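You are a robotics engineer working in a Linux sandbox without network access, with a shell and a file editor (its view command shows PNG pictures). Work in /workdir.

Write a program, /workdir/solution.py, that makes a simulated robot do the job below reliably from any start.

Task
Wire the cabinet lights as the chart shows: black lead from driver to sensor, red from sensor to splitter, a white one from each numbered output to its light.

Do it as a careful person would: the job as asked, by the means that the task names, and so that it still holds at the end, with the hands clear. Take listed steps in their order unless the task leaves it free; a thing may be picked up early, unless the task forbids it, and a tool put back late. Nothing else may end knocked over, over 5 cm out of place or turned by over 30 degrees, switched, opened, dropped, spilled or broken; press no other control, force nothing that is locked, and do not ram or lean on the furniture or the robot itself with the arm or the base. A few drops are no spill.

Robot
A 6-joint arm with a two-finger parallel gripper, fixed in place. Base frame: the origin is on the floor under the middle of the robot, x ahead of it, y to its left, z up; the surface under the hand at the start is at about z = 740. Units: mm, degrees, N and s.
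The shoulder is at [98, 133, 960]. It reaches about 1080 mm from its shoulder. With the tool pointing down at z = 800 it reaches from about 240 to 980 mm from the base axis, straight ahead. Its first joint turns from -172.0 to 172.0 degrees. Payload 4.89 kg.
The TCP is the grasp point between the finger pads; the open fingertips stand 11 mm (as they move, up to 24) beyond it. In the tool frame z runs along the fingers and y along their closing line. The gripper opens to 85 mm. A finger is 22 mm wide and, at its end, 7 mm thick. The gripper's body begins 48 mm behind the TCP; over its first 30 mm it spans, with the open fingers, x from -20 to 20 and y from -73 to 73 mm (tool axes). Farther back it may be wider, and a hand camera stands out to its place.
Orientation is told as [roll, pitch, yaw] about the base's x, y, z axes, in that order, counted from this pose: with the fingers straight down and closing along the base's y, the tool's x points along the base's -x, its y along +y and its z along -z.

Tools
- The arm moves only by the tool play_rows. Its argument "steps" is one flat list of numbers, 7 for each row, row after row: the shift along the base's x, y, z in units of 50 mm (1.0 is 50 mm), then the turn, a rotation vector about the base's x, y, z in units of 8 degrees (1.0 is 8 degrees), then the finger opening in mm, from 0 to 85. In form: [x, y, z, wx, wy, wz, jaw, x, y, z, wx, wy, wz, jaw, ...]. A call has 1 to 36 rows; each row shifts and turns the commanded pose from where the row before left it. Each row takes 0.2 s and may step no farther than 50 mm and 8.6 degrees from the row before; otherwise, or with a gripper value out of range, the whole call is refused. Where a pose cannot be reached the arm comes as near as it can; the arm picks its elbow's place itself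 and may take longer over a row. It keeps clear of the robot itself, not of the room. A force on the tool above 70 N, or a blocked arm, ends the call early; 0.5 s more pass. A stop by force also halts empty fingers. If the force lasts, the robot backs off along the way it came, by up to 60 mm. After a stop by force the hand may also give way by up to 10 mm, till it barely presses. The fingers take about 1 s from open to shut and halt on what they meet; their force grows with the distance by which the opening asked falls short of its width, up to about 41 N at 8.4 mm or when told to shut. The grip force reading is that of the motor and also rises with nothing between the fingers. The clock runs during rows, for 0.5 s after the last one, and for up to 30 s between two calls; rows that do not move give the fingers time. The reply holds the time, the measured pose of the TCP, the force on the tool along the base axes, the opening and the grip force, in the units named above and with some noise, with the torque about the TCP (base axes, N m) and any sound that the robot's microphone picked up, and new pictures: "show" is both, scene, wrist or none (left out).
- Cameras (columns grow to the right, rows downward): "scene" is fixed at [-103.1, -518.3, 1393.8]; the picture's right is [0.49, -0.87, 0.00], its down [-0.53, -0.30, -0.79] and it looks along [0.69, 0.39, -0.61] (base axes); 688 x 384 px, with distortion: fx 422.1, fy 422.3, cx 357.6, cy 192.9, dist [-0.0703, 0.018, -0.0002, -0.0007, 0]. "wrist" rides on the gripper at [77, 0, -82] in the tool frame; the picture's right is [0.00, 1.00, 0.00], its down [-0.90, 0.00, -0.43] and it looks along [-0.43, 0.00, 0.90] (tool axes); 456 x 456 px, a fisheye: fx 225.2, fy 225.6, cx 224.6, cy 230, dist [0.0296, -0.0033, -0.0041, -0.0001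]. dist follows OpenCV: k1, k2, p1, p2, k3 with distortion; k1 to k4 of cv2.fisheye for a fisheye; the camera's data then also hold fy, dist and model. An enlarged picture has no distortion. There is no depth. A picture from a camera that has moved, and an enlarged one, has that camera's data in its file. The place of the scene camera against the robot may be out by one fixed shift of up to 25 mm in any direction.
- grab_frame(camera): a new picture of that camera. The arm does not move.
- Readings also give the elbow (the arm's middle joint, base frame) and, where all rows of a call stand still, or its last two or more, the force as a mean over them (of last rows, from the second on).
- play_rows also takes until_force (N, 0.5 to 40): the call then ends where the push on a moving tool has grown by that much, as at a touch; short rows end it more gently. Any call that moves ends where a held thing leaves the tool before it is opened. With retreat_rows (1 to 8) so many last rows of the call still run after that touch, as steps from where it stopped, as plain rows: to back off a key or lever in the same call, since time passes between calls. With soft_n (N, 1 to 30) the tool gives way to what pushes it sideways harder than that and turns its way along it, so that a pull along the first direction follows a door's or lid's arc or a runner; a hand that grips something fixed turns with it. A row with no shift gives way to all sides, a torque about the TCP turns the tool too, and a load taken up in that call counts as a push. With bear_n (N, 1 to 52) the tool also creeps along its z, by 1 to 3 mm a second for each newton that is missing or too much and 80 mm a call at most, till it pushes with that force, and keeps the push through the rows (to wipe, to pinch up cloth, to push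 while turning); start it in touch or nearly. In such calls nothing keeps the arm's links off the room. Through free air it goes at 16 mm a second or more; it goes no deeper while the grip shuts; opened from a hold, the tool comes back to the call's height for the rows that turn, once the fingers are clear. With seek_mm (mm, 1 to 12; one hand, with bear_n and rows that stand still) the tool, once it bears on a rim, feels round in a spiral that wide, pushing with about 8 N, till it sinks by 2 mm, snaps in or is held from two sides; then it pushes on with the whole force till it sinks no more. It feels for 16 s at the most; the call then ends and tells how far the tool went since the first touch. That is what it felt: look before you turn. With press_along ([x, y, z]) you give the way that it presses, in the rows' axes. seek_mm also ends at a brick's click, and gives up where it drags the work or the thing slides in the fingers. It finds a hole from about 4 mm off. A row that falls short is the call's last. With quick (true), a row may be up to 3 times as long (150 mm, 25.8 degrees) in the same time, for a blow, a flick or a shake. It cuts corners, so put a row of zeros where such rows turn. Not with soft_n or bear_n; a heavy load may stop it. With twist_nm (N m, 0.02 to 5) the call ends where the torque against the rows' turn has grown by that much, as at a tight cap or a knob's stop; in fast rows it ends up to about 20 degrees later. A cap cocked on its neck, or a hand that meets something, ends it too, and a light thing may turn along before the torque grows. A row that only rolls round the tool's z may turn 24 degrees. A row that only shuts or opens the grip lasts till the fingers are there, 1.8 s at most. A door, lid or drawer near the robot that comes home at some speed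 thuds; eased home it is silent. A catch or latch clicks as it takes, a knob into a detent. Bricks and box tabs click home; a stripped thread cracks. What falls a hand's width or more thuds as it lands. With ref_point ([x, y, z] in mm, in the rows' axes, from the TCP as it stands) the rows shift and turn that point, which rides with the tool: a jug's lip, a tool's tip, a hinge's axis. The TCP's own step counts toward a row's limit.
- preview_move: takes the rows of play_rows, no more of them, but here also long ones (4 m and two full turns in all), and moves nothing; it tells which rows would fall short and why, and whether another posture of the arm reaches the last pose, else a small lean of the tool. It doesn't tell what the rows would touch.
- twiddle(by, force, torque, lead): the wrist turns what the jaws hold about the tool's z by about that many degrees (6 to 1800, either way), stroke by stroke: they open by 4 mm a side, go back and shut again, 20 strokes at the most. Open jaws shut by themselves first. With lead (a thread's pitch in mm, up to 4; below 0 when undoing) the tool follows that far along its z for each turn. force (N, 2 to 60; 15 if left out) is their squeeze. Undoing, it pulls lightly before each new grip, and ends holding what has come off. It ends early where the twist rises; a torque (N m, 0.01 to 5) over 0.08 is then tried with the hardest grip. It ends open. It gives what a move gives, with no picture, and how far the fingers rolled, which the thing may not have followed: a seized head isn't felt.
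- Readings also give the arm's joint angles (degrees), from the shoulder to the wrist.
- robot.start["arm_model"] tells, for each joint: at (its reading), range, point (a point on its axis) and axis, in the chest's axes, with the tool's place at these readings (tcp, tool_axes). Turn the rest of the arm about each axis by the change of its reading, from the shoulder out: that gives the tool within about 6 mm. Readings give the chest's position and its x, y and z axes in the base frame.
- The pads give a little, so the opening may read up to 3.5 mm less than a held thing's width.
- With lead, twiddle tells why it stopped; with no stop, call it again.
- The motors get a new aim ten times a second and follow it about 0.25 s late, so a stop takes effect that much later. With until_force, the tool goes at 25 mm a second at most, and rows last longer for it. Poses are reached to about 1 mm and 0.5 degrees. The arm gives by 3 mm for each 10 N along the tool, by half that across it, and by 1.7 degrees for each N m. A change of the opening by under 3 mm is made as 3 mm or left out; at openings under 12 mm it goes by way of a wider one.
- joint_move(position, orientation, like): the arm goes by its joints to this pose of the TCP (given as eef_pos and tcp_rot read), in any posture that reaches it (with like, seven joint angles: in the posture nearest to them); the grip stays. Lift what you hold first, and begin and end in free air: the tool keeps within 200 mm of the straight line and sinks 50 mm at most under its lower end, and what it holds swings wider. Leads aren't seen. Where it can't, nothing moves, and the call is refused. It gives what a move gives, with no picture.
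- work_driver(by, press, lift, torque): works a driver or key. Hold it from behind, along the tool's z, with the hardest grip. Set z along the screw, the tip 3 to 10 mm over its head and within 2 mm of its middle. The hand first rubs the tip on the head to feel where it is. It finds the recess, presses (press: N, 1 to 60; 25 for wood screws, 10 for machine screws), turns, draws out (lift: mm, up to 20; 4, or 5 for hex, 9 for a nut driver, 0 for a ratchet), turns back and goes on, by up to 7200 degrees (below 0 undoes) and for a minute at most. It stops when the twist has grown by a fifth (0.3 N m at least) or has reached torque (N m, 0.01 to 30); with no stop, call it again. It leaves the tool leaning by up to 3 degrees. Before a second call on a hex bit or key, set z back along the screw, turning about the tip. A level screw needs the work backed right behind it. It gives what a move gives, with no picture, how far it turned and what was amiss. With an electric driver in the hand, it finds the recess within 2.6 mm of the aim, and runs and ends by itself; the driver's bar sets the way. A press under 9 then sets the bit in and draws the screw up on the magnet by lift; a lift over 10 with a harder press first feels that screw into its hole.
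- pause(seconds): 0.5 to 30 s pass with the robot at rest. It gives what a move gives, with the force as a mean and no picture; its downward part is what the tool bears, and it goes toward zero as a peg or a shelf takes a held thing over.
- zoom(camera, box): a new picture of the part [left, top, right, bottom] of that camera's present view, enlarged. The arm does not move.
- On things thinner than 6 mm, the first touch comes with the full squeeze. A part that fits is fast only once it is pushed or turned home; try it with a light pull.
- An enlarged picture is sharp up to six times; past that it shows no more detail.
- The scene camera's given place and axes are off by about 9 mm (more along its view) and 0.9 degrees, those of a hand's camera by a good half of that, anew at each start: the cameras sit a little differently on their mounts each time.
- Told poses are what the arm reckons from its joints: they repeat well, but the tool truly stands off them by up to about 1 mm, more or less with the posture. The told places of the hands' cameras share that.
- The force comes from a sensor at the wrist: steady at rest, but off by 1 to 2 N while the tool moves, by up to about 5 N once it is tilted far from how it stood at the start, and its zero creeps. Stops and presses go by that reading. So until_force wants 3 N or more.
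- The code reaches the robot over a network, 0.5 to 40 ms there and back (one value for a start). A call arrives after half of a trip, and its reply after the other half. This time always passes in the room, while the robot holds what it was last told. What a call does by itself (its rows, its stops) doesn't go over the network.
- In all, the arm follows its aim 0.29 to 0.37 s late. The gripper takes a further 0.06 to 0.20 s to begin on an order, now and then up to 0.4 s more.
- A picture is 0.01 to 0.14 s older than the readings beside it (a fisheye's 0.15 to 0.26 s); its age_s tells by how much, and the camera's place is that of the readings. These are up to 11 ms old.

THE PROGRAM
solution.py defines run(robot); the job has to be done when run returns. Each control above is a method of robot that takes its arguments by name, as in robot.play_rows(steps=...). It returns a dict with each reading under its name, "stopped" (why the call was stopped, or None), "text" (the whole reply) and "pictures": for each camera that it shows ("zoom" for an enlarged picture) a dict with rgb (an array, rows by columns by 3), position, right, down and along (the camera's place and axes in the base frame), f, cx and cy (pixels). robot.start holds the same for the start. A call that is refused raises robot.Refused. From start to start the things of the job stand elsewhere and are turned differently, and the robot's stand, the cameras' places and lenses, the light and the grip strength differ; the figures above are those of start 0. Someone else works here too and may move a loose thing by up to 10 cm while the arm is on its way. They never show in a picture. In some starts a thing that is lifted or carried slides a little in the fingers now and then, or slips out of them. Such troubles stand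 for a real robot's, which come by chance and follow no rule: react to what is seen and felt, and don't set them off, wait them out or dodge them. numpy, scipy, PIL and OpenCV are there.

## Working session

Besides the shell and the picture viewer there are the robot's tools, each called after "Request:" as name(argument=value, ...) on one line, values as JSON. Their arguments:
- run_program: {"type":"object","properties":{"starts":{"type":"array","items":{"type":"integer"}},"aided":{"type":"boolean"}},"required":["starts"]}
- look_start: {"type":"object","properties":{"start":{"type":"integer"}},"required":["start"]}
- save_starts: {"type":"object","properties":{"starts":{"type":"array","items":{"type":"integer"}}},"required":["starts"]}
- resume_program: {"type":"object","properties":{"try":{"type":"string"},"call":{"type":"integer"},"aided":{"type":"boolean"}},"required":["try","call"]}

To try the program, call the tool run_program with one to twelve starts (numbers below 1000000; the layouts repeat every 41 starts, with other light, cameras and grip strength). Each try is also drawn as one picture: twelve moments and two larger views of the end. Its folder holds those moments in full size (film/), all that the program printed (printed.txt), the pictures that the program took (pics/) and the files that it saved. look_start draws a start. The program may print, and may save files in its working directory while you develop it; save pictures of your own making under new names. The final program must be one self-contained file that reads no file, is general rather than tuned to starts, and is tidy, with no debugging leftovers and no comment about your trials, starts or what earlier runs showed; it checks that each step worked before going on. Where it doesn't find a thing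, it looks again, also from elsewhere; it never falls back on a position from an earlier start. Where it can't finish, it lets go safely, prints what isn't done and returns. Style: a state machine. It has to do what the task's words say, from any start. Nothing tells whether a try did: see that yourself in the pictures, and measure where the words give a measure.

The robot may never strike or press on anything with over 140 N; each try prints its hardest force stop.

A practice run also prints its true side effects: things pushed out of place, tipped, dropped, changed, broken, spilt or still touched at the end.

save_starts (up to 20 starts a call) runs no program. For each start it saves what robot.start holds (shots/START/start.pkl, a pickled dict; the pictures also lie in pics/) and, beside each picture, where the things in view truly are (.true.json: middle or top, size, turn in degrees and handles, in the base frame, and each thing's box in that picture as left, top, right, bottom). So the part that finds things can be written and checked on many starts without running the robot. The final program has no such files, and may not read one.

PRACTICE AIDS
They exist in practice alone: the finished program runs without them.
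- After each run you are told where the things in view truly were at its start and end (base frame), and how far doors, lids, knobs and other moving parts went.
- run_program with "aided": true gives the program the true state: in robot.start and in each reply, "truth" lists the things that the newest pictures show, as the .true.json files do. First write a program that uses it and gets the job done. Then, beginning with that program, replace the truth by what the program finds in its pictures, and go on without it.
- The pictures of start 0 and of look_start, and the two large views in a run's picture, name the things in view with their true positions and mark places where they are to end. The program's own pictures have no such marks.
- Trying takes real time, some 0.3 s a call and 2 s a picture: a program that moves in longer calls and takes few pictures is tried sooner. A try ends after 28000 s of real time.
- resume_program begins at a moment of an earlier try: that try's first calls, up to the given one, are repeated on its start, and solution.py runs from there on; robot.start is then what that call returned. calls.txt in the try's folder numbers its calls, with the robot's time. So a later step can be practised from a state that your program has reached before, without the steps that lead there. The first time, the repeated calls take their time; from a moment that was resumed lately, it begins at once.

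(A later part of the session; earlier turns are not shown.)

```bash
cd /workdir; cat src/a_head.py src/b_rail.py
```

```text
"""Wire the cabinet lights: twelve barrel plugs go into the sockets of a rail.

Positions are kept in the rail frame: the origin is on the table under the driver's socket,
x runs along the rail towards the lights, y points into the sockets and z is up (mm, degrees).
"""
import itertools
from collections import Counter
from dataclasses import dataclass, field, replace
from enum import Enum, auto
from functools import lru_cache

import cv2
import numpy as np
from scipy.optimize import least_squares, linear_sum_assignment
from scipy.spatial import cKDTree
from scipy.spatial.transform import Rotation

# The rail and its sockets.
TABLE_Z = 740.0
SOCKET_Z = 37.5
SOCKET_X = {
    "driver out": 0.0, "sensor in": 80.0, "sensor out": 120.0, "splitter in": 200.0,
    "output 1": 253.0, "output 2": 289.0, "output 3": 325.0, "output 4": 361.0,
    "light 1": 450.0, "light 2": 535.0, "light 3": 620.0, "light 4": 705.0,
}
RAIL_ENDS = (-115.0, 775.0)
RAIL_HEIGHT = 60.0
FACING = 90.0
TABLE_EDGE = -272.0

# The leads.
COLOURS = ("black", "red", "white")
CABLE_LENGTH = {"black": 212.0, "red": 235.0, "white": 500.0}
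CABLE_Z = 2.0
PLUG_Z = 7.0
BODY = 13.0
SLEEVE = 23.0
CHART = [("black", "driver out", "sensor in"), ("red", "sensor out", "splitter in"),
         *(("white", f"output {n}", f"light {n}") for n in (1, 2, 3, 4))]

# The hand.
ARM_ROOT = np.array([60.0, 0.0, 960.0])
MAST = np.array([-183.0, -111.0, 0.0])
BITE = 19.0
CARRY_Z = 58.0
SURVEY_EYES = np.array([[340.0, -120.0, 400.0], [220.0, -125.0, 380.0], [470.0, -125.0, 380.0]])
SIGHTING_STATIONS = [
    ((290, -130, 260), 90, [(190, 370), (440, 630), (-10, 210)]),
    ((380, -100, 210), 150, [(240, 460)]),
    ((580, -85, 180), 90, [(440, 540), (610, 710)]),
    ((230, -100, 210), 30, [(190, 370)]),
    ((130, -85, 180), 90, [(-10, 10), (190, 300)]),
]
MOST_ROUNDS = 60

UP = np.array([0.0, 0.0, 1.0])
FAR_AWAY = np.array([-1e4, 1e4, 99.0, 0.0])
TOOL_DOWN = np.diag([-1.0, 1.0, -1.0])


# ---------------------------------------------------------------- geometry

def unit(degrees):
    """Level unit vector with this heading."""
    angle = np.radians(degrees)
    return np.stack([np.cos(angle), np.sin(angle), np.zeros_like(angle)], axis=-1)


def heading_of(vector):
    return np.degrees(np.arctan2(vector[..., 1], vector[..., 0]))


def wrap(degrees):
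    return (degrees + 180.0) % 360.0 - 180.0


def attitude(angles):
    """Rotation by heading, then roll about that heading, then pitch (nose down is positive)."""
    return Rotation.from_euler("ZXY", angles, degrees=True).as_matrix()


def tool_axes(angles):
    return attitude(angles) @ TOOL_DOWN


@dataclass
class Frame:
    """A level frame on the table, given by its origin and heading in the base frame."""
    x: float = 0.0
    y: float = 0.0
    heading: float = 0.0
    z: float = TABLE_Z

    @property
    def axes(self):
        return attitude([self.heading, 0.0, 0.0])

    def to_base(self, points):
        return np.asarray(points, float) @ self.axes.T + [self.x, self.y, self.z]

    def from_base(self, points):
        return (np.asarray(points, float) - [self.x, self.y, self.z]) @ self.axes


@dataclass
class View:
    """A picture with its camera; the rows of `axes` are right, down and along."""
    rgb: np.ndarray
    position: np.ndarray
    axes: np.ndarray
    focal: np.ndarray
    centre: np.ndarray
    model: str
    dist: np.ndarray

    @classmethod
    def of(cls, picture):
        u, _, vt = np.linalg.svd(np.array([picture[k] for k in ("right", "down", "along")], float))
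        return cls(np.asarray(picture["rgb"]), np.array(picture["position"], float), u @ vt,
                   np.array([picture["f"], picture.get("fy", picture["f"])], float),
                   np.array([picture["cx"], picture["cy"]], float) - 0.5,
                   picture.get("model", "pinhole"), np.array(picture.get("dist", []), float))

    def seated(self, mount):
        """The view with its mounting error (shift and turn in camera axes) taken out."""
        turn = Rotation.from_rotvec(mount[3:], degrees=True).as_matrix()
        return replace(self, position=self.position + mount[:3] @ self.axes, axes=turn.T @ self.axes)

    def within(self, frame):
        return replace(self, position=frame.from_base(self.position), axes=self.axes @ frame.axes)

    def project(self, points):
        q = (np.asarray(points, float) - self.position) @ self.axes.T
        k = self.dist
        if self.model == "fisheye":
            r = np.maximum(np.hypot(q[..., 0], q[..., 1]), 1e-9)
            t = np.arctan2(r, q[..., 2])
            scale = t * np.polyval([k[3], k[2], k[1], k[0], 1.0], t * t) / r
        else:
            scale = 1.0 / np.maximum(q[..., 2], 1e-3)
            if len(k):
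                r2 = np.minimum((q[..., 0] ** 2 + q[..., 1] ** 2) * scale ** 2, 2.0)
                scale = scale * np.polyval([k[4], k[1], k[0], 1.0], r2)
        return q[..., :2] * scale[..., None] * self.focal + self.centre

    def locate(self, pixels, z):
        """The points at height z that these pixels of an undistorted picture show."""
        flat = (np.asarray(pixels, float) - self.centre) / self.focal
        rays = flat @ self.axes[:2] + self.axes[2]
        return self.position + rays * ((z - self.position[2]) / rays[..., 2])[..., None]

    def margin(self, pixels):
        """How far these pixels lie inside the picture."""
        height, width = self.rgb.shape[:2]
        x, y = pixels[..., 0], pixels[..., 1]
        inside = np.minimum(np.minimum(x, width - 1 - x), np.minimum(y, height - 1 - y))
        if self.model == "fisheye":
            inside = np.minimum(inside, 0.53 * width - np.hypot(x - self.centre[0], y - self.centre[1]))
        return inside

    def sample(self, points, image=None):
        """The picture (or an image made from it) on a grid of points, and each one's margin."""
        pixels = np.clip(self.project(points), -1e4, 1e4).astype(np.float32)
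        image = self.rgb if image is None else image
        values = cv2.remap(image, pixels, None, cv2.INTER_LINEAR, borderMode=cv2.BORDER_REPLICATE)
        return values, self.margin(pixels)


def level_grid(xs, ys, z):
    x, y = np.meshgrid(xs, ys)
    return np.stack([x, y, np.full_like(x, z)], axis=-1)


def blur(image, sigma):
    return cv2.GaussianBlur(image, (0, 0), sigma)


# ---------------------------------------------------------------- finding the rail

def rail_candidates(view):
    """Rough rail frames with their scores, best first: a grey bar with one dark box, on wood."""
    cell, middle = 8.0, 320.0
    ticks = np.arange(-1500.0, 1500.0, cell)
    grid = level_grid(ticks, ticks, TABLE_Z + 50.0)
    rgb, margin = view.sample(grid, blur(view.rgb, 0.8))
    seen = (margin > 0).astype(np.float32)
    log = np.log(rgb.astype(np.float32) + 6.0)

    def contrast(image, scale):
        around = blur(image * seen, 12) / (blur(seen, 12) + 1e-3)
        return np.clip((image - around) / scale, -1, 1) * seen

    grey, bright = contrast(log[..., 2] - log[..., 0], 0.2), contrast(log.mean(axis=-1), 0.5)
    offsets = level_grid(np.arange(-60, 61) * cell, np.arange(-60, 61) * cell, 0.0)
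    found = []
    for heading in np.arange(-180.0, 180.0, 2.5):
        x, y = offsets @ unit(heading) + middle, offsets @ unit(heading + 90)

        def mean_over(*boxes):
            mask = sum((x > x0) & (x < x1) & (y > y0) & (y < y1) for x0, x1, y0, y1 in boxes)
            return (mask / mask.sum()).astype(np.float32)

        bar = (mean_over((-90, 730, 0, 80)) - 0.5 * mean_over((-90, 730, -110, -50))
               - 0.2 * mean_over((-90, 730, 120, 150))
               - 0.3 * mean_over((-155, -125, 0, 90), (765, 795, 0, 90)))
        boxes = 0.5 * (mean_over((-85, 20, 0, 55), (185, 380, 0, 55)) - mean_over((62, 138, 0, 55)))
        score = (cv2.filter2D(grey, -1, bar, borderType=cv2.BORDER_CONSTANT)
                 + cv2.filter2D(bright, -1, boxes, borderType=cv2.BORDER_CONSTANT))
        score[(grid @ unit(heading + 90) < 250) | (np.hypot(grid[..., 0], grid[..., 1]) > 1150)] = -9
        best = np.unravel_index(score.argmax(), score.shape)
        origin = grid[best] - middle * unit(heading)
        found.append((float(score[best]), Frame(origin[0], origin[1], heading)))
    distinct = []
    for score, frame in sorted(found, key=lambda pair: -pair[0]):
        if all(np.hypot(frame.x - f.x, frame.y - f.y) > 150 or abs(wrap(frame.heading - f.heading)) > 18
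               for _, f in distinct):
            distinct.append((score, frame))
    return distinct[:3]


def find_sockets(view, slack):
    """Pixels of the holes in the white devices, by name; the view may be out by `slack` mm."""
    cell, half = 0.25, 22
    xs, zs = np.arange(-50.0, 755.0, cell), np.arange(-45.0, 45.0, cell) + SOCKET_Z
    x, z = np.meshgrid(xs, zs)
    face, margin = view.sample(np.stack([x, np.zeros_like(x), z], axis=-1),
                               blur(view.rgb.astype(np.float32).mean(axis=-1), 0.7))
    radius = np.hypot(*np.mgrid[-half:half + 1, -half:half + 1]) * cell
    hole = np.clip(radius - 2.6, 0, 1).astype(np.float32)
    match = np.pad(cv2.matchTemplate(face, hole, cv2.TM_CCOEFF_NORMED), half)
    match[(margin < 15) | (blur(face, 4) > 0.7 * blur(face, 16))] = 0
    row = int(np.argmin(abs(zs - SOCKET_Z)))
    columns = {name: int(np.argmin(abs(xs - at))) for name, at in SOCKET_X.items() if "sensor" not in name}
    reach, near = int(slack / cell), int(3.0 / cell)
    peaks = cv2.dilate(np.clip(match - 0.6, 0, 1), np.ones((2 * near + 1, 2 * near + 1), np.uint8))
    votes = sum(peaks[row - reach:row + reach + 1, c - reach:c + reach + 1] for c in columns.values())
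    votes = blur(votes, 4) - 0.1 * np.hypot(*np.mgrid[-reach:reach + 1, -reach:reach + 1]) / reach
    down, across = np.array(np.unravel_index(votes.argmax(), votes.shape)) - reach
    pixels = {}
    for name, column in columns.items():
        top, left = row + down - 2 * near, column + across - 2 * near
        window = match[top:top + 4 * near + 1, left:left + 4 * near + 1]
        if window.size and window.max() > 0.8:
            weight = np.clip(window - 0.9 * window.max(), 0, None)
            i, j = (np.indices(window.shape) * weight).sum(axis=(1, 2)) / weight.sum()
            pixels[name] = view.project([xs[0] + (left + j) * cell, 0.0, zs[0] + (top + i) * cell])
    return pixels


def fit_rail(sightings, frame):
    """The rail frame, the hand camera's mounting error and the misses (mm) of the sightings."""
    def misses(p):
        rail, rows = Frame(*p[:3]), []
        for view, pixels in sightings:
            camera = view.seated(p[3:]).within(rail)
            for name, pixel in pixels.items():
                socket = np.array([SOCKET_X[name], 0.0, SOCKET_Z])
                depth = (socket - camera.position) @ camera.axes[2]
                rows.append((camera.project(socket) - pixel) * depth / camera.focal)
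        return np.reshape(rows, (-1, 2))

    first = np.array([frame.x, frame.y, frame.heading, 0, 0, 0, 0, 0, 0])
    spread = np.array([40, 40, 3, 6, 6, 6, 0.6, 0.6, 0.6])
    fit = least_squares(lambda p: np.r_[misses(p).ravel() / 0.3, (p - first) / spread], first, loss="soft_l1")
    return Frame(*fit.x[:3]), fit.x[3:], np.linalg.norm(misses(fit.x), axis=1)
```

```bash
cd /workdir; cat src/c_leads.py
```

```text
# ---------------------------------------------------------------- seeing the leads

@dataclass(eq=False)
class Plug:
    """A plug by the middle of its body; `cable` runs from its sleeve to that of its mate.

    `reverse` is the same plug read the other way round, where the picture allows that too;
    `play` is how far from its position the next look may find it.
    """
    colour: str
    position: np.ndarray
    heading: float
    score: float = 1.0
    socket: str = ""
    name: object = field(default_factory=object)
    reverse: "Plug" = None
    mate: "Plug" = None
    cable: np.ndarray = None
    margin: float = 0.0
    play: float = 4.0

    @classmethod
    def seated(cls, colour, socket, name):
        return cls(colour, np.array([SOCKET_X[socket], -BODY, SOCKET_Z]), FACING, socket=socket, name=name)

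    def at(self, along):
        return self.position + np.multiply.outer(along, unit(self.heading))


def ramp(values, low, high):
    return np.clip((values - low) / (high - low), 0.0, 1.0)


def lead_masks(rgb, table):
    """How black, red and white each pixel is, judged against the wood around it."""
    def spread(image):
        small = cv2.resize(image, None, fx=0.125, fy=0.125, interpolation=cv2.INTER_AREA)
        return cv2.resize(blur(small, 4) + 0.02 * blur(small, 16), image.shape[1::-1])

    log = np.log(blur(rgb.astype(np.float32), 0.7) + 8.0)
    warm, ruddy = log[..., 0] - log[..., 2], log[..., 0] - log[..., 1]
    wood = table & (warm > np.percentile(warm[table], 70) - 0.2) & (ruddy < np.median(ruddy[table]) + 0.2)
    wood = wood.astype(np.float32)
    r, g, b = np.moveaxis(log - spread(log * wood[..., None]) / (spread(wood)[..., None] + 1e-9), -1, 0)
    grey, dark = ramp(b - r, 0.08, 0.28), ramp(-g, 0.25, 0.55)
    black = cv2.dilate(grey * dark, cv2.getStructuringElement(cv2.MORPH_CROSS, (3, 3)))
    sheen = cv2.morphologyEx(black, cv2.MORPH_CLOSE, np.ones((27, 27), np.uint8)) * grey * ramp(-g, -0.15, 0.05)
    return np.stack([np.maximum(black, sheen), ramp(r - g, 0.15, 0.45), grey * (1 - np.maximum(dark, sheen))], axis=-1)


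def top_view(views, low, high, cell):
    """Pictures taken from one point, joined into one of the table as seen straight down.

    Its channels tell how black, red and white a spot is, and whether it was seen.
    """
    grid = level_grid(np.arange(low[0], high[0], cell), np.arange(high[1], low[1], -cell), 0.0)
    table = (grid[..., 1] > TABLE_EDGE + 3) & (grid[..., 1] < -2)
    table[:, [0, -1]] = False
    image = np.zeros(grid.shape[:2] + (4,), np.float32)
    deepest = np.zeros(grid.shape[:2])
    for view in views:
        rgb, margin = view.sample(grid)
        better = table & (margin > deepest)
        if better.sum() > 100:
            image[better, :3], image[better, 3] = lead_masks(rgb, table & (margin > 0))[better], 1.0
            deepest[better] = margin[better]
    eye = views[0].position
    return View(image, eye, np.diag([1.0, -1.0, -1.0]), np.full(2, eye[2] / cell),
                np.array([eye[0] - low[0], high[1] - eye[1]]) / cell, "pinhole", np.zeros(0))


def plug_fit(top, own, poses):
    """How well a lying plug explains the mask `own`, for each pose (x, y, heading, added width)."""
    centre = np.c_[poses[:, :2], np.full(len(poses), PLUG_Z)]
    ahead, left = unit(poses[:, 2]), unit(poses[:, 2] + 90)
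    slant = (centre - top.position) / (top.position[2] - PLUG_Z)
    lean_x, lean_y = (np.sum(slant * axis, axis=1, keepdims=True) for axis in (ahead, left))
    long, wide = (half + 5 * abs(lean) + 2 * np.hypot(1, lean) for half, lean in ((11, lean_x), (5, lean_y)))
    wide = wide + np.clip(poses[:, 3:], -1.0, 3.0)

    def mean(x, y):
        x, y = np.broadcast_arrays(x + 0 * long, y)
        return top.sample(centre[:, None] + x[..., None] * ahead[:, None] + y[..., None] * left[:, None], own)[0].mean(1)

    run, side = np.repeat([-8.0, -4.0, 0.0, 4.0, 8.0], 2), np.tile([-1.0, 1.0], 5)
    run = run + 5 * lean_x * side * np.clip(3 * lean_y, -1, 1)
    end, corner = np.repeat([-1.0, 1.0], 2), np.tile([-1.0, 1.0], 2)
    drift = 5 * lean_y * end * np.clip(3 * lean_x, -1, 1)
    flanks = mean(run, side * (wide - 1.3)), mean(run, side * (wide + 1.3))
    ends = (mean(end * (long - 1.3), 4.0 * corner + drift),
            mean(end * (long + 1.5), (5.6 - 0.6 * end) * corner + drift))
    sleeve = mean(np.array([-20.0, -20.0, -22.0, -26.0, -29.0, -32.0]), np.array([-2.5, 2.5, 0, 0, 0, 0]))
    beyond = mean(np.array([26.0, 29.0, 32.0]), 0.0)
    body = mean(np.tile([-9.0, -3.0, 3.0, 9.0], 2), np.repeat([-2.5, 2.5], 4))
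    return (0.4 * flanks[0] - 0.3 * flanks[1] + 0.3 * ends[0] - 0.25 * ends[1]
            + 0.3 * sleeve - 0.15 * beyond + 0.5 * (body - 1) - 0.02 * abs(poses[:, 3]))


def find_plugs(top, colour):
    """The plugs of this colour that lie in the top view, the clearest first."""
    cell = top.position[2] / top.focal[0]
    own, seen = top.rgb[..., COLOURS.index(colour)], top.rgb[..., 3]
    own = cv2.morphologyEx(own, cv2.MORPH_CLOSE, np.ones((int(2 / cell) | 1,) * 2, np.uint8))
    solid = (own > 0.4) | (seen < 0.5) & (blur(own, 4 / cell) > 0.15)
    depth = cv2.distanceTransform(solid.astype(np.uint8), cv2.DIST_L2, 5) * cell * (own > 0.4)
    stride = int(round(2.0 / cell))
    spots = top.locate(np.argwhere(depth[::stride, ::stride] > 4.5)[:, ::-1] * stride, PLUG_Z)
    if not len(spots):
        return []
    own = blur(own + 0.5 * (1 - seen), 0.6 / cell)
    poses = np.array([(x, y, heading, 0.0) for x, y, _ in spots for heading in range(-180, 180, 10)])
    scores = np.concatenate([plug_fit(top, own, part) for part in np.array_split(poses, len(poses) // 20000 + 1)])
    nudges = np.array(list(itertools.product((-1, 0, 1), (-1, 0, 1), (-5, 0, 5), (-1, 0, 1))), float)

    def settle(pose):
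        for size in (2.0, 1.0, 1.0, 0.5, 0.5, 0.25):
            fits = plug_fit(top, own, pose + size * nudges)
            pose = pose + size * nudges[fits.argmax()]
        return Plug(colour, np.array([pose[0], pose[1], PLUG_Z]), wrap(pose[2]), float(fits.max()))

    plugs = []
    while scores.max() > 0.3:
        pose = poses[scores.argmax()]
        plug, reverse = sorted((settle(pose), settle(pose + [0, 0, 180, 0])), key=lambda p: -p.score)
        plug.reverse = reverse if reverse.score > plug.score - 0.25 else None
        plugs.append(plug)
        offsets = poses[:, :2] - pose[:2]
        scores[(abs(offsets @ unit(pose[2])[:2]) < 20) & (abs(offsets @ unit(pose[2] + 90)[:2]) < 11)] = -1
    return sorted((p for p in plugs if p.score > 0.42), key=lambda p: -p.score)


def cable_costs(top, colour):
    """For each pixel, the cost of a step of this colour's cable through it."""
    cell = top.position[2] / top.focal[0]
    own, others = top.rgb[..., COLOURS.index(colour)], top.rgb[..., :3].sum(axis=-1)

    def depth(mask):
        return cv2.distanceTransform((mask > 0.5).astype(np.uint8), cv2.DIST_L2, 5) * cell

    on_own = 3.0 * (1 - np.minimum(blur(depth(own), 0.5 / cell) / 1.7, 1)) ** 2
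    hidden = 0.6 + 2.4 * (1 - np.minimum(blur(depth(others), 0.5 / cell) / 1.7, 1)) ** 2
    unseen = np.linspace(0.9, 0.3, len(own))[:, None]
    return np.where(top.rgb[..., 3] > 0.5, np.minimum(on_own, hidden), unseen).astype(np.float32)


def droop(run, plug):
    """Height of a cable at this distance from a plug's sleeve."""
    share = np.clip(run / (135.0 if plug.socket else 30.0), 0, 1)
    return CABLE_Z + (plug.position[2] - CABLE_Z) * (1 - share * share * (3 - 2 * share))


def follow_cable(top, costs, plug, ends):
    """Beam search along the cable of a plug: the cheapest way (cost, points) to each of the ends.

    The entry for None is the cheapest way of the lead's length, wherever it ends.
    """
    step, length = 5.0, CABLE_LENGTH[plug.colour]
    turns = np.array([-26.0, -17.0, -10.0, -4.5, 0.0, 4.5, 10.0, 17.0, 26.0])
    aside = np.arange(-4.5, 5.0, 1.5)
    points = plug.at(-SLEEVE) + aside[:, None] * unit(plug.heading + 90)
    headings, total = np.full(len(aside), plug.heading + 180.0), (aside / 3.0) ** 2
    stages, ways = [(points, None)], {}

    def way_to(index):
        way = []
        for stage_points, parents in reversed(stages):
            way.append(stage_points[index])
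            index = index if parents is None else parents[index]
        return np.array(way[::-1])

    for run in np.arange(step, length + 45.0, step):
        headings = headings[:, None] + turns
        z = droop(run, plug)
        if ends and all(end.socket for end in ends):
            z = max(z, droop(length - run, ends[0]))
        rise = z - points[0, 2]
        moves = np.sqrt(step ** 2 - rise ** 2) * unit(headings) + rise * UP
        misfit = sum(top.sample(points[:, None] + share * moves, costs)[0] for share in (0.5, 1.0)) / 2
        total = (total[:, None] + misfit + (turns / 22.0) ** 2).ravel()
        points, headings = (points[:, None] + moves).reshape(-1, 3), headings.ravel()
        order = np.argsort(total)
        order = order[total[order] < total[order[0]] + 16.0]
        cells = np.round(np.c_[points[order, :2] / 1.5, headings[order] % 360 / 9.0]).astype(np.int64)
        keep = order[np.sort(np.unique(cells @ [1 << 24, 1 << 8, 1], return_index=True)[1])[:1500]]
        points, headings, total = points[keep], headings[keep], total[keep]
        stages.append((points, keep // len(turns)))
        if run <= length < run + step:
            ways[None] = total[0], way_to(0)
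        for end in ends if run > length - 60.0 else ():
            offsets = top.locate(top.project(end.at(-SLEEVE)), z) - points
            ahead, aside = offsets @ unit(end.heading), offsets @ unit(end.heading + 90)
            slack = 7.0 if plug.socket or end.socket else 5.0
            cost = (total + (aside / 3.0) ** 2 + (wrap(headings - end.heading) / 35.0) ** 2
                    + 0.5 * ((run + ahead - length) / slack) ** 2 + 99.0 * (abs(ahead - 3.0) > 3.5))
            if cost.min() < ways.get(end, (90.0,))[0]:
                ways[end] = cost.min(), np.vstack([way_to(cost.argmin()), end.at(-SLEEVE)])
    return ways


def recognise(plugs, earlier):
    """Hand on the names of the earlier plugs to those that can hardly be any others."""
    if not plugs or not earlier:
        return
    gaps = np.array([[np.linalg.norm(new.position - old.position) for new in plugs] for old in earlier])
    play = np.array([[old.play] for old in earlier])
    costs = 1.5 * np.log1p((gaps / play) ** 2) + 2.0 * np.log(play / 4.0) + [6.0 * (1 - p.score) for p in plugs]
    costs = np.c_[costs, np.full((len(earlier), len(earlier)), 17.0)]
    chosen = linear_sum_assignment(costs)
    for old, new in zip(*chosen):
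        barred = costs.copy()
        barred[old, new] = 99.0
        if new < len(plugs) and barred[linear_sum_assignment(barred)].sum() > costs[chosen].sum() + 3.0:
            plugs[new].name = earlier[old].name


def cheapest_pairs(plugs, count, prices, barred=None):
    """The cheapest `count` leads (total, pairs) from these plugs; a lead's second plug may be None."""
    @lru_cache(None)
    def solve(left, wanted):
        if not wanted or not left:
            return (np.inf if wanted or any(plug.socket for plug in left) else 0.0), ()
        first, rest = left[0], left[1:]
        options = [(np.inf, ()) if first.socket else solve(rest, wanted)]
        for other in rest + (None,):
            if (first, other) != barred:
                total, pairs = solve(tuple(plug for plug in rest if plug is not other), wanted - 1)
                options.append((total + prices[first, other], pairs + ((first, other),)))
        return min(options, key=lambda option: option[0])

    return solve(tuple(plugs), count)


def pair_up(top, costs, plugs, count, bonds):
    """The plugs of `count` leads, each with its mate and cable, by the cheapest set of traced cables.

    `bonds` holds how sure earlier looks were of each pair of names; it is brought up to date.
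    A mate that is out of sight is put at the end of its cable, with a score of zero.
    """
    readings = {reading: plug for plug in plugs for reading in (plug, plug.reverse) if reading}
    traced = {}
    for start, plug in readings.items():
        ends = [end for end, other in readings.items() if other is not plug and not other.socket]
        for end, (cost, way) in follow_cable(top, costs, start, ends).items():
            other = readings.get(end)
            cost += 50.0 * (2.0 - start.score - end.score) if end else 50.0 * (1.0 - start.score) + 130.0
            if cost < traced.get((plug, other), (np.inf,))[0]:
                traced[plug, other], traced[other, plug] = (cost, start, way), (cost, end, way[::-1])
    prices = {(plug, None): traced[plug, None][0] for plug in plugs}
    for a, b in itertools.combinations(plugs, 2):
        untraced = np.inf if a.socket and b.socket else 100.0 + 50.0 * (2.0 - a.score - b.score)
        prices[a, b] = traced.get((a, b), (untraced,))[0] - bonds.get(frozenset((a.name, b.name)), 0.0)
    least, pairs = cheapest_pairs(plugs, min(count, len(plugs)), prices)
    found = []
    for a, b in pairs:
        margin = cheapest_pairs(plugs, len(pairs), prices, (a, b))[0] - least
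        for plug, mate in ((a, b), (b, a)) if b else ((a, b),):
            _, reading, plug.cable = traced.get((plug, mate), traced[plug, None])
            plug.position, plug.heading, plug.mate, plug.margin = reading.position, reading.heading, mate, margin
        if b:
            bonds[frozenset((a.name, b.name))] = min(0.45 * margin, 50.0)
        else:
            heading = heading_of(a.cable[-1] - a.cable[-4])
            a.mate = Plug(a.colour, a.cable[-1] + SLEEVE * unit(heading), heading, 0.0, mate=a, cable=a.cable[::-1])
        found += [a, a.mate]
    return found
```

```bash
cd /workdir; cat src/e_hand.py src/f_plan.py
```

```text
# ---------------------------------------------------------------- the arm and its camera

class Hand:
    """Moves the tool and takes pictures, all in the rail frame."""

    def __init__(self, robot):
        self.robot = robot
        self.reading = robot.start
        self.rail = Frame()
        self.mount = np.zeros(6)
        self.jaw = 85.0
        self.heard = ""
        self.lens = View.of(robot.start["pictures"]["wrist"])
        position, axes = np.array(self.reading["eef_pos"], float), self._told_attitude() @ TOOL_DOWN
        self.lens = replace(self.lens, position=(self.lens.position - position) @ axes, axes=self.lens.axes @ axes)
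        self._aim_at_reading()

    def _told_attitude(self):
        return Rotation.from_euler("xyz", self.reading["tcp_rot"], degrees=True).as_matrix()

    def _aim_at_reading(self):
        self._aim = np.array(self.reading["eef_pos"], float)
        self._aim_angles = Rotation.from_matrix(self._told_attitude()).as_euler("ZXY", degrees=True)
        joints = self.reading["joint angles"]
        wound = joints[0] - joints[-1]
        self._aim_angles[0] = wound + wrap(self._aim_angles[0] - wound)

    @property
    def position(self):
        return self.rail.from_base(self.reading["eef_pos"])

    @property
    def axes(self):
        return self.rail.axes.T @ self._told_attitude() @ TOOL_DOWN

    @property
    def aim(self):
        return self.rail.from_base(self._aim)

    @property
    def angles(self):
        return self._aim_angles - [self.rail.heading, 0.0, 0.0]

    @property
    def force(self):
        return np.array(self.reading.get("mean force", self.reading["wrist_force"])) @ self.rail.axes

    @property
    def width(self):
        return self.reading["width"]

    def posture(self, positions, angles):
        """The room to spare (mm) and the last joint's angle, for the tool at these positions.

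        The room ends where the arm is stretched out, folded up or against the mast on its stand.
        """
        along = self.rail.axes @ tool_axes(angles)[:, 2]
        wrist = self.rail.to_base(positions) - 242.0 * along - ARM_ROOT
        radius = np.maximum(np.hypot(wrist[..., 0], wrist[..., 1]), 135.0)
        swing = np.degrees(np.arctan2(wrist[..., 1], wrist[..., 0]) - np.arcsin(134.0 / radius))
        ahead, side = unit(swing), unit(swing + 90)
        link = np.cross(along, side)
        arm = wrist - 134.0 * side - 100.0 * link / np.linalg.norm(link, axis=-1, keepdims=True)
        span = np.linalg.norm(arm, axis=-1)
        bend = np.arccos(np.clip((425.0 ** 2 + span ** 2 - 392.0 ** 2) / (850.0 * span), -1, 1))
        elbow = 425.0 * np.cos(np.arctan2(arm[..., 2], np.sum(arm * ahead, axis=-1)) + bend)
        to_mast = np.hypot(np.maximum(elbow - ahead @ MAST, 0), side @ MAST - 7.0)
        spare = np.min([803.0 - span, span - 200.0, 2.0 * (to_mast - 148.0)], axis=0)
        return spare, wrap(swing - self.rail.heading - angles[0])

    def reaches(self, positions, angles):
        spare, twist = self.posture(positions, angles)
        return bool(np.all(spare > 0) and np.all(abs(twist) < 163.0))

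    def move(self, position=None, angles=None, jaw=None, step=40.0, turn=7.5, rest=0, **limits):
        """Go straight to a pose, `step` mm a row; tell whether the move ran to its end."""
        self.jaw = self.jaw if jaw is None else float(jaw)
        goal = self._aim if position is None else self.rail.to_base(position)
        goal_angles = self._aim_angles
        if angles is not None:
            twist = self.posture(self.rail.from_base(goal), angles)[1]
            wound = np.degrees(np.arctan2(goal[1], goal[0] - 60.0)) - 10.0 - twist
            goal_angles = np.array([wound + wrap(angles[0] + self.rail.heading - wound), *angles[1:]])
        shift, change = goal - self._aim, goal_angles - self._aim_angles
        count = int(max(1, np.ceil(np.linalg.norm(shift) / step), np.ceil(np.linalg.norm(change) / turn)))
        stages = Rotation.from_euler("ZXY", np.linspace(self._aim_angles, goal_angles, count + 1), degrees=True)
        turns = (stages[1:] * stages[:-1].inv()).as_rotvec(degrees=True)
        rows = [[*shift / count / 50.0, *w / 8.0, self.jaw] for w in turns] + [[0.0] * 6 + [self.jaw]] * rest
        self.heard = ""
        for first in range(0, len(rows), 36):
            self.reading = self.robot.play_rows(steps=np.ravel(rows[first:first + 36]).tolist(), **limits)
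            self.heard += str(self.reading.get("heard", ""))
            if self.reading["stopped"] or "out of reach" in self.reading["text"]:
                self._aim_at_reading()
                return False
        self._aim, self._aim_angles = goal, goal_angles
        return True

    def settle(self, position=None, angles=None, **options):
        """Move in free air and come to rest; later moves count from where the tool is measured."""
        arrived = self.move(position, angles, rest=2, **options)
        self._aim_at_reading()
        return arrived

    def camera(self):
        """The hand camera as it stands now, in the rail frame."""
        lens = self.lens.seated(self.mount)
        return replace(lens, position=self.position + self.axes @ lens.position, axes=lens.axes @ self.axes.T)

    def corrected(self, view):
        return view.seated(self.mount).within(self.rail)

    def wide(self):
        return View.of(self.robot.grab_frame(camera="wrist")["pictures"]["wrist"])

    def zoom(self, points):
        """An enlarged picture, as told, that takes in these points."""
        camera, lens = self.camera(), self.lens
        q = (np.reshape(points, (-1, 3)) - camera.position) @ camera.axes.T
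        flat = q[:, :2] / np.maximum(q[:, 2:], 0.3 * np.linalg.norm(q, axis=1, keepdims=True))
        window = np.r_[flat.min(axis=0), flat.max(axis=0)]

        def spanned(box):
            corners = (np.array(list(itertools.product(box[0::2], box[1::2]))) - lens.centre) / lens.focal
            bent = np.linalg.norm(corners, axis=1, keepdims=True) + 1e-9
            corners = corners / bent * np.tan(np.minimum(bent / (1 + lens.dist[0] * bent ** 2), 1.4))
            return np.r_[corners.min(axis=0), corners.max(axis=0)]

        size = np.array(lens.rgb.shape[1::-1], float)
        pixels = camera.project(np.reshape(points, (-1, 3)))
        box = least_squares(lambda b: spanned(b) - window, np.r_[pixels.min(axis=0), pixels.max(axis=0)]).x
        middle = np.clip((box[:2] + box[2:]) / 2, 14, size - 14)
        half = np.maximum(abs(box[2:] - box[:2]) / 2, 12)
        box = np.clip(np.r_[middle - half, middle + half], 0, np.r_[size, size])
        return View.of(self.robot.zoom(camera="wrist", box=box.tolist())["pictures"]["zoom"])

    def look_from(self, eye, heading=FACING, pitch=0.0):
        """Bring the camera to this point."""
        angles = (heading, 0.0, pitch)
        return self.settle(eye - tool_axes(angles) @ self.lens.seated(self.mount).position, angles)


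# ---------------------------------------------------------------- choosing holds and moves

@dataclass
class Hold:
    """A way to hold a lead by a plug or by its cable; `tilt` is the tool's turn, roll and pitch on it."""
    plug: Plug
    point: np.ndarray
    heading: float
    cost: float
    jaw: float
    gap: float
    along: float = 0.0
    tilt: tuple = (0.0, 0.0, 0.0)
    on_cable: bool = False

    def pose(self):
        """The tool's pose, with its lowest corner `gap` above the table."""
        angles = np.array([self.heading, 0.0, 0.0]) + self.tilt
        axes = tool_axes(angles)
        lowest = abs(axes[2]) @ [6.0, self.jaw / 2 + 7.0, 5.0] + 5.0 * (1 + axes[2, 2]) * (self.tilt[2] != 0)
        back = BITE + (lowest + self.gap - self.point[2]) / -axes[2, 2]
        return self.point + self.along * unit(self.heading) - back * axes[:, 2], angles


def lead_line(plug, step=3.0):
    """A lead from the pin of this plug on: points, their distance from that plug, and their radii."""
    corners = np.vstack([plug.at(np.array([20.0, 0.0])), plug.cable, plug.mate.at(np.array([0.0, 20.0]))])
    runs = np.r_[0.0, np.cumsum(np.linalg.norm(np.diff(corners, axis=0), axis=1))] - 20.0
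    run = np.arange(-20.0, runs[-1], step)
    to_plug = np.minimum(abs(run), abs(run - runs[-2]))
    points = np.stack([np.interp(run, runs, column) for column in corners.T], axis=1)
    return points, run, np.select([to_plug < 7.0, to_plug < 22.0], [7.5, 4.0], 2.0)


def towed(lines, index, goals):
    """Where lines of points come to lie when point `index` of each is drawn to its goal."""
    moved = np.array(np.broadcast_to(lines, (len(goals), *lines.shape[-2:])))
    links = np.linalg.norm(np.diff(moved, axis=1), axis=2, keepdims=True)
    shifts = goals - moved[:, index]
    count = int(np.linalg.norm(shifts, axis=1).max() / 20.0) + 1
    for _ in range(count):
        moved[:, index] += shifts / count
        for side, stop in ((-1, -1), (1, moved.shape[1])):
            for i in range(index + side, stop, side):
                gap = moved[:, i] - moved[:, i - side]
                length = np.linalg.norm(gap, axis=1, keepdims=True) + 1e-9
                moved[:, i] -= gap * np.maximum(1 - links[:, min(i, i - side)] / length, 0)
    return moved


def shortening(line, index, other, goals):
    """By how much the stretch of a line between two of its points has to buckle."""
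    return np.maximum(np.linalg.norm(line[index] - line[other]) - np.linalg.norm(goals - line[other], axis=1), 0)


class Bench:
    """The leads as last seen, and what the hand can do among them."""

    def __init__(self, hand, plugs, attempts):
        self.hand, self.plugs, self.attempts = hand, plugs, np.reshape(attempts, (-1, 3))
        self.lines = {plug: lead_line(plug) for plug in plugs}
        self.firsts = [plug for plug in plugs if plugs.index(plug) < plugs.index(plug.mate)]
        self.loops = np.vstack([self.lines[p][0] for p in self.firsts
                                if p.socket and p.mate.socket and p.colour != "white"] or [FAR_AWAY[:3]])
        self.face = np.array([(x, 0.0, z, 1.0) for x in np.arange(*RAIL_ENDS, 5.0)
                              for z in np.linspace(2.0, RAIL_HEIGHT, 6)])

    def other_leads(self, plug):
        """All the other leads, as rows of x, y, z and radius."""
        return np.vstack([np.c_[self.lines[p][0], self.lines[p][2]] for p in self.firsts if plug not in (p, p.mate)]
                         + [FAR_AWAY])

    def things_around(self, plug, run):
        """Whatever the fingers must miss when they take this plug's lead at `run` mm from the plug."""
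        points, runs, radii = self.lines[plug]
        things = np.vstack([self.face, self.other_leads(plug), np.c_[points, radii][abs(runs - run) > 26.0]])
        return things[np.linalg.norm(things[:, :2] - points[np.argmin(abs(runs - run)), :2], axis=1) < 110.0]

    def buried(self, plug, lines=None):
        """How deep each point of a white lead lies under the black and red loops (negative if clear)."""
        lines = self.lines[plug][0] if lines is None else lines
        low, high = self.loops.min(axis=0), self.loops.max(axis=0)
        x, y = lines[..., 0], lines[..., 1]
        return np.min([x - low[0], high[0] - x, y - low[1]], axis=0) - 999.0 * (plug.colour != "white")

    # ---- holds

    @staticmethod
    def room(things, position, angles, jaw):
        """The least distance between the gripper and these things."""
        x, y, z = ((things[:, :3] - position) @ tool_axes(angles)).T
        wide, thick = 11.0 + 0.3 * np.maximum(-z - 15.0, 0), jaw / 2 + 7.0 + 0.49 * np.maximum(14.0 - z, 0)
        gaps = np.max([abs(x) - wide, abs(y) - thick, z - BITE - 5.0], axis=0) - things[:, 3]
        return gaps.min(initial=99.0)

    def best_of(self, holds, things):
        """The cheapest of these holds that is within reach and has room; places already tried cost more."""
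        best = None
        for hold in sorted(holds, key=lambda h: h.cost):
            if best and best.cost <= hold.cost:
                break
            position, angles = hold.pose()
            room = self.room(things, position, angles, hold.jaw)
            if room > 0.8 and self.hand.reaches(position, angles):
                apart = np.linalg.norm(self.attempts - position, axis=1)
                hold.cost += (0.25 * max(0.0, (1.5 if hold.gap > 4 else 4.0) - room)
                              + 0.8 * np.sum(apart < 5.0) + 1.2 * np.sum(apart < 25.0))
                best = hold if not best or hold.cost < best.cost else best
        return best

    def plug_hold(self, plug, seating):
        """A hold on a lying plug; for `seating`, one that leaves its front free for the socket."""
        if plug.socket or not plug.score:
            return None
        alongs, turns, pitches = (((-2.5, -5, -8), (0,), (0, -12, -22)) if seating
                                  else ((0, -6, 6, -12, 12), (0, 180), (0, -15, 15, -25, 25)))
        holds = [Hold(plug, plug.position, plug.heading,
                      0.04 * abs(along) + 0.06 * abs(roll) + 0.03 * abs(pitch) + 0.15 * gap + 0.04 * (26 - jaw)
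                      + turn / 400, jaw, gap, along, (turn, roll, pitch))
                 for jaw, along, turn, pitch in itertools.product((26.0, 20.0), alongs, turns, pitches)
                 for roll, gap in ((0, 2.0), (0, 5.5), (-10, 1.5), (10, 1.5), (-18, 1.0), (18, 1.0), (-25, 0.5), (25, 0.5))]
        things = self.things_around(plug, 0.0)
        hold = self.best_of(holds, things)
        if hold:
            body = plug.at(np.arange(-20.0, 21.0, 4.0))
            hold.cost += 1.2 * (cKDTree(self.other_leads(plug)[:, :2]).query(body[:, :2])[0].min() < 5.0)
        return hold

    def holds_on_lead(self, plug):
        """Holds all along this plug's lead, each with its distance from the plug."""
        points, runs, _ = self.lines[plug]
        holds = [(0.0, self.plug_hold(plug, False)), (runs[-1] - 20.0, self.plug_hold(plug.mate, False))]
        for i in np.flatnonzero((runs > 38.0) & (runs < runs[-1] - 58.0))[::5]:
            if points[i, 2] < 5.0 and points[i, 1] > TABLE_EDGE + 10:
                options = [Hold(plug, points[i], heading_of(points[i - 2] - points[i + 2]),
                                1.0 + 0.02 * abs(pitch) + turn / 400, 14.0, 0.0, 0.0, (turn, 0, pitch), True)
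                           for turn in (0, 180) for pitch in (0, -15, 15)]
                holds.append((runs[i], self.best_of(options, self.things_around(plug, runs[i]))))
        return [(run, hold) for run, hold in holds if hold]

    def seat_angles(self, hold, socket):
        """The tool's angles with the held plug in this socket; it leans over if it has to."""
        position, angles = hold.pose()
        offset = (position - hold.point) @ tool_axes(angles)
        for roll in (0, 10, -10, 18, -18, 25, -25, 32, -32):
            angles = np.array([FACING, roll, hold.tilt[2]])
            home = [SOCKET_X[socket], -BODY, SOCKET_Z] + tool_axes(angles) @ offset
            if self.hand.reaches(home + np.array([[0, 8, 0], [0, -50, 0], [0, -50, 20]]), angles):
                return angles
        return None

    # ---- moves

    def trouble(self, plug, lines, weights):
        """How hard the lying plugs will be to take, once this plug's lead lies along each of the lines."""
        others = self.other_leads(plug)
        cables, tall = cKDTree(others[:, :2]), cKDTree(others[others[:, 2] + others[:, 3] > 9.0, :2])
        total = 0.1 * np.maximum(TABLE_EDGE + 30.0 - lines[..., 1].min(axis=1), 0)
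        for lying in [p for p in self.plugs if not p.socket]:
            if lying in (plug, plug.mate):
                body = lines[:, 1:4] if lying is plug else lines[:, -4:-1]
                to_cable, to_tall = (tree.query(body[..., :2])[0].min(axis=1) for tree in (cables, tall))
                spare = self.hand.posture(body[:, 1] * [1, 1, 0] + 26.0 * UP, (FACING, 0, 0))[0]
                cost = 4.0 * ramp(body[:, 1, 1], -55.0, -15.0) + 0.04 * np.maximum(-20.0 - spare, 0)
                total += 0.1 * np.maximum(TABLE_EDGE + 45.0 - body[:, 1, 1], 0)
            else:
                gaps = np.linalg.norm(lines[:, :, None, :2] - lying.at(np.array([-8.0, 8.0]))[:, :2], axis=3)
                to_cable, to_tall, cost = gaps.min(axis=(1, 2)), gaps[:, [2, -3]].min(axis=(1, 2)), 0.0
            cost += 3.0 * ramp(-to_cable, -26.0, -6.0) + 3.0 * ramp(-to_tall, -42.0, -18.0)
            total += weights.get(lying, 0.3) * cost
        depth = self.buried(plug, lines)
        return total + max(weights.get(plug, 0.0), weights.get(plug.mate, 0.0)) * (
            4.0 * ramp(depth.max(axis=1), -35.0, 10.0) + 0.35 * ramp(depth, 0.0, 15.0).sum(axis=1))

    def shifts_of(self, plug, target):
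        """Moves of this plug's lead that may free the target, each as (cost, hold, shift, line)."""
        others = self.other_leads(plug)
        cables = cKDTree(others[:, :2])
        snags = cKDTree(np.vstack([others[others[:, 2] > 12.0, :2], self.loops[:, :2]]))
        line, runs, _ = lead_line(plug, 10.0)
        line, last = line * [1, 1, 0], len(line) - 1
        shifts = np.array([far * unit(heading) for far in (35, 60, 90, 130, 180) for heading in range(0, 360, 20)])
        weights = {target: 1.0}
        before = self.trouble(plug, line[None], weights)
        for run, hold in self.holds_on_lead(plug):
            index = int(np.argmin(abs(runs - run)))
            goals = line[index] + shifts
            stiff = np.exp(-((runs - runs[index]) / 70.0) ** 2)[:, None]
            lines = stiff * (line + shifts[:, None]) + (1 - stiff) * towed(line, index, goals)
            travel = np.linalg.norm(lines - line, axis=2)
            path = line[index, :2] + np.linspace(0.1, 1.0, 19)[:, None] * shifts[:, None, :2]
            cost = (hold.cost + self.trouble(plug, lines, weights) - before + 0.005 * np.linalg.norm(shifts, axis=1)
                    + 0.8 * (cables.query(path)[0].min(axis=1) < 6.0))
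            if target is plug:
                cost += 0.002 * run + 3.0 * ramp(-travel[:, 2], -25.0, 0.0)
            for end, tip in ((plug, 2), (plug.mate, last - 2)):
                stretch = 10.0 * abs(tip - index)
                if end.socket or stretch > 130.0:
                    buckle = shortening(line, index, index + np.clip(tip - index, -20, 20), goals)
                    cost += 0.015 * buckle + 25.0 * (buckle / stretch) ** 2
                if end.socket:
                    cost[travel[:, tip] > 3.0] = np.inf
            cost[(goals[:, 1] > -45.0) | (goals[:, 1] < TABLE_EDGE + 25.0)] = np.inf
            clearance = np.minimum(22.0, snags.query(line[index, :2])[0] - 1.0)
            cost[snags.query(path)[0].min(axis=1) < clearance] = np.inf
            position, angles = hold.pose()
            for i in np.argsort(cost)[:6]:
                if np.isfinite(cost[i]) and self.hand.reaches(position + shifts[i], angles):
                    yield cost[i], hold, shifts[i], (plug, lines[i])
                    break

    def shift_for(self, target):
        """The best move of the target's lead, or of one that lies close to it, to free that plug."""
        close = [p for p in self.firsts if target not in (p, p.mate)
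                 and np.linalg.norm(self.lines[p][0][:, :2] - target.position[:2], axis=1).min() < 20.0]
        moves = [move for plug in [target] + close for move in self.shifts_of(plug, target)]
        return min(moves, key=lambda move: move[0], default=None)

    def tow_for(self, hold, socket):
        """The turning point on the way of a lead's first plug to its socket, as (cost, point, line).

        Drawing the plug out to that point keeps the cable in tension, pulls the other plug from
        under the wired loops, and leaves the slack in a bight in front of the socket.
        """
        plug, x = hold.plug, SOCKET_X[socket]
        line = lead_line(plug, 10.0)[0] * [1, 1, 0]
        side = np.sign(x - plug.mate.position[0])
        position, angles = hold.pose()
        angles = angles * [1, 0, 1]
        offset = tool_axes(angles) @ ((position - hold.point) @ tool_axes(hold.pose()[1]))
        points = np.array([(x + side * beyond, y, z) for beyond in (-80, -40, 0, 40, 80, 120, 160)
                           for y in (-80, -120, -160, -200) for z in (60, 130, 200) if beyond < -y])
        out = towed(line, 2, points)
        lines = towed(out, 2, np.tile([x, -50.0, SOCKET_Z], (len(points), 1)))
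        cost = (self.trouble(plug, lines, {plug: 0.0, plug.mate: 1.0}) + 3.0 * points[:, 2] / CABLE_LENGTH[plug.colour]
                + 12.0 * (np.hypot(points[:, 0] - x, points[:, 1] + 50.0) / CABLE_LENGTH[plug.colour]) ** 2
                + 0.015 * shortening(line, 2, min(27, len(line) - 3), points)
                + 9.0 * (self.hand.posture(points + offset, angles)[0] < 10.0))
        best = cost.argmin()
        return cost[best] - self.trouble(plug, line[None], {plug: 0.0, plug.mate: 0.0})[0], points[best], lines[best]

    def swing_for(self, plug, socket):
        """The turning points on the way of a lead's second plug: round the wired loops, without tugging."""
        x = SOCKET_X[socket]
        between = self.loops[(self.loops[:, 0] > plug.position[0] - 10.0) & (self.loops[:, 0] < x - 30.0), 1]
        out = between.min(initial=-35.0 if plug.colour != "white" else -85.0) - 30.0
        way = np.array([[plug.position[0], min(plug.position[1], out), 0.0], [x, out, 0.0]])
        anchor = plug.mate.at(-SLEEVE - 15.0) * [1, 1, 0]
        limit = max(np.linalg.norm(plug.position - anchor) - 10.0, 0.8 * CABLE_LENGTH[plug.colour])
        way = anchor + (way - anchor) * np.minimum(1, limit / np.linalg.norm(way - anchor, axis=1))[:, None]
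        return way + CARRY_Z * UP
```

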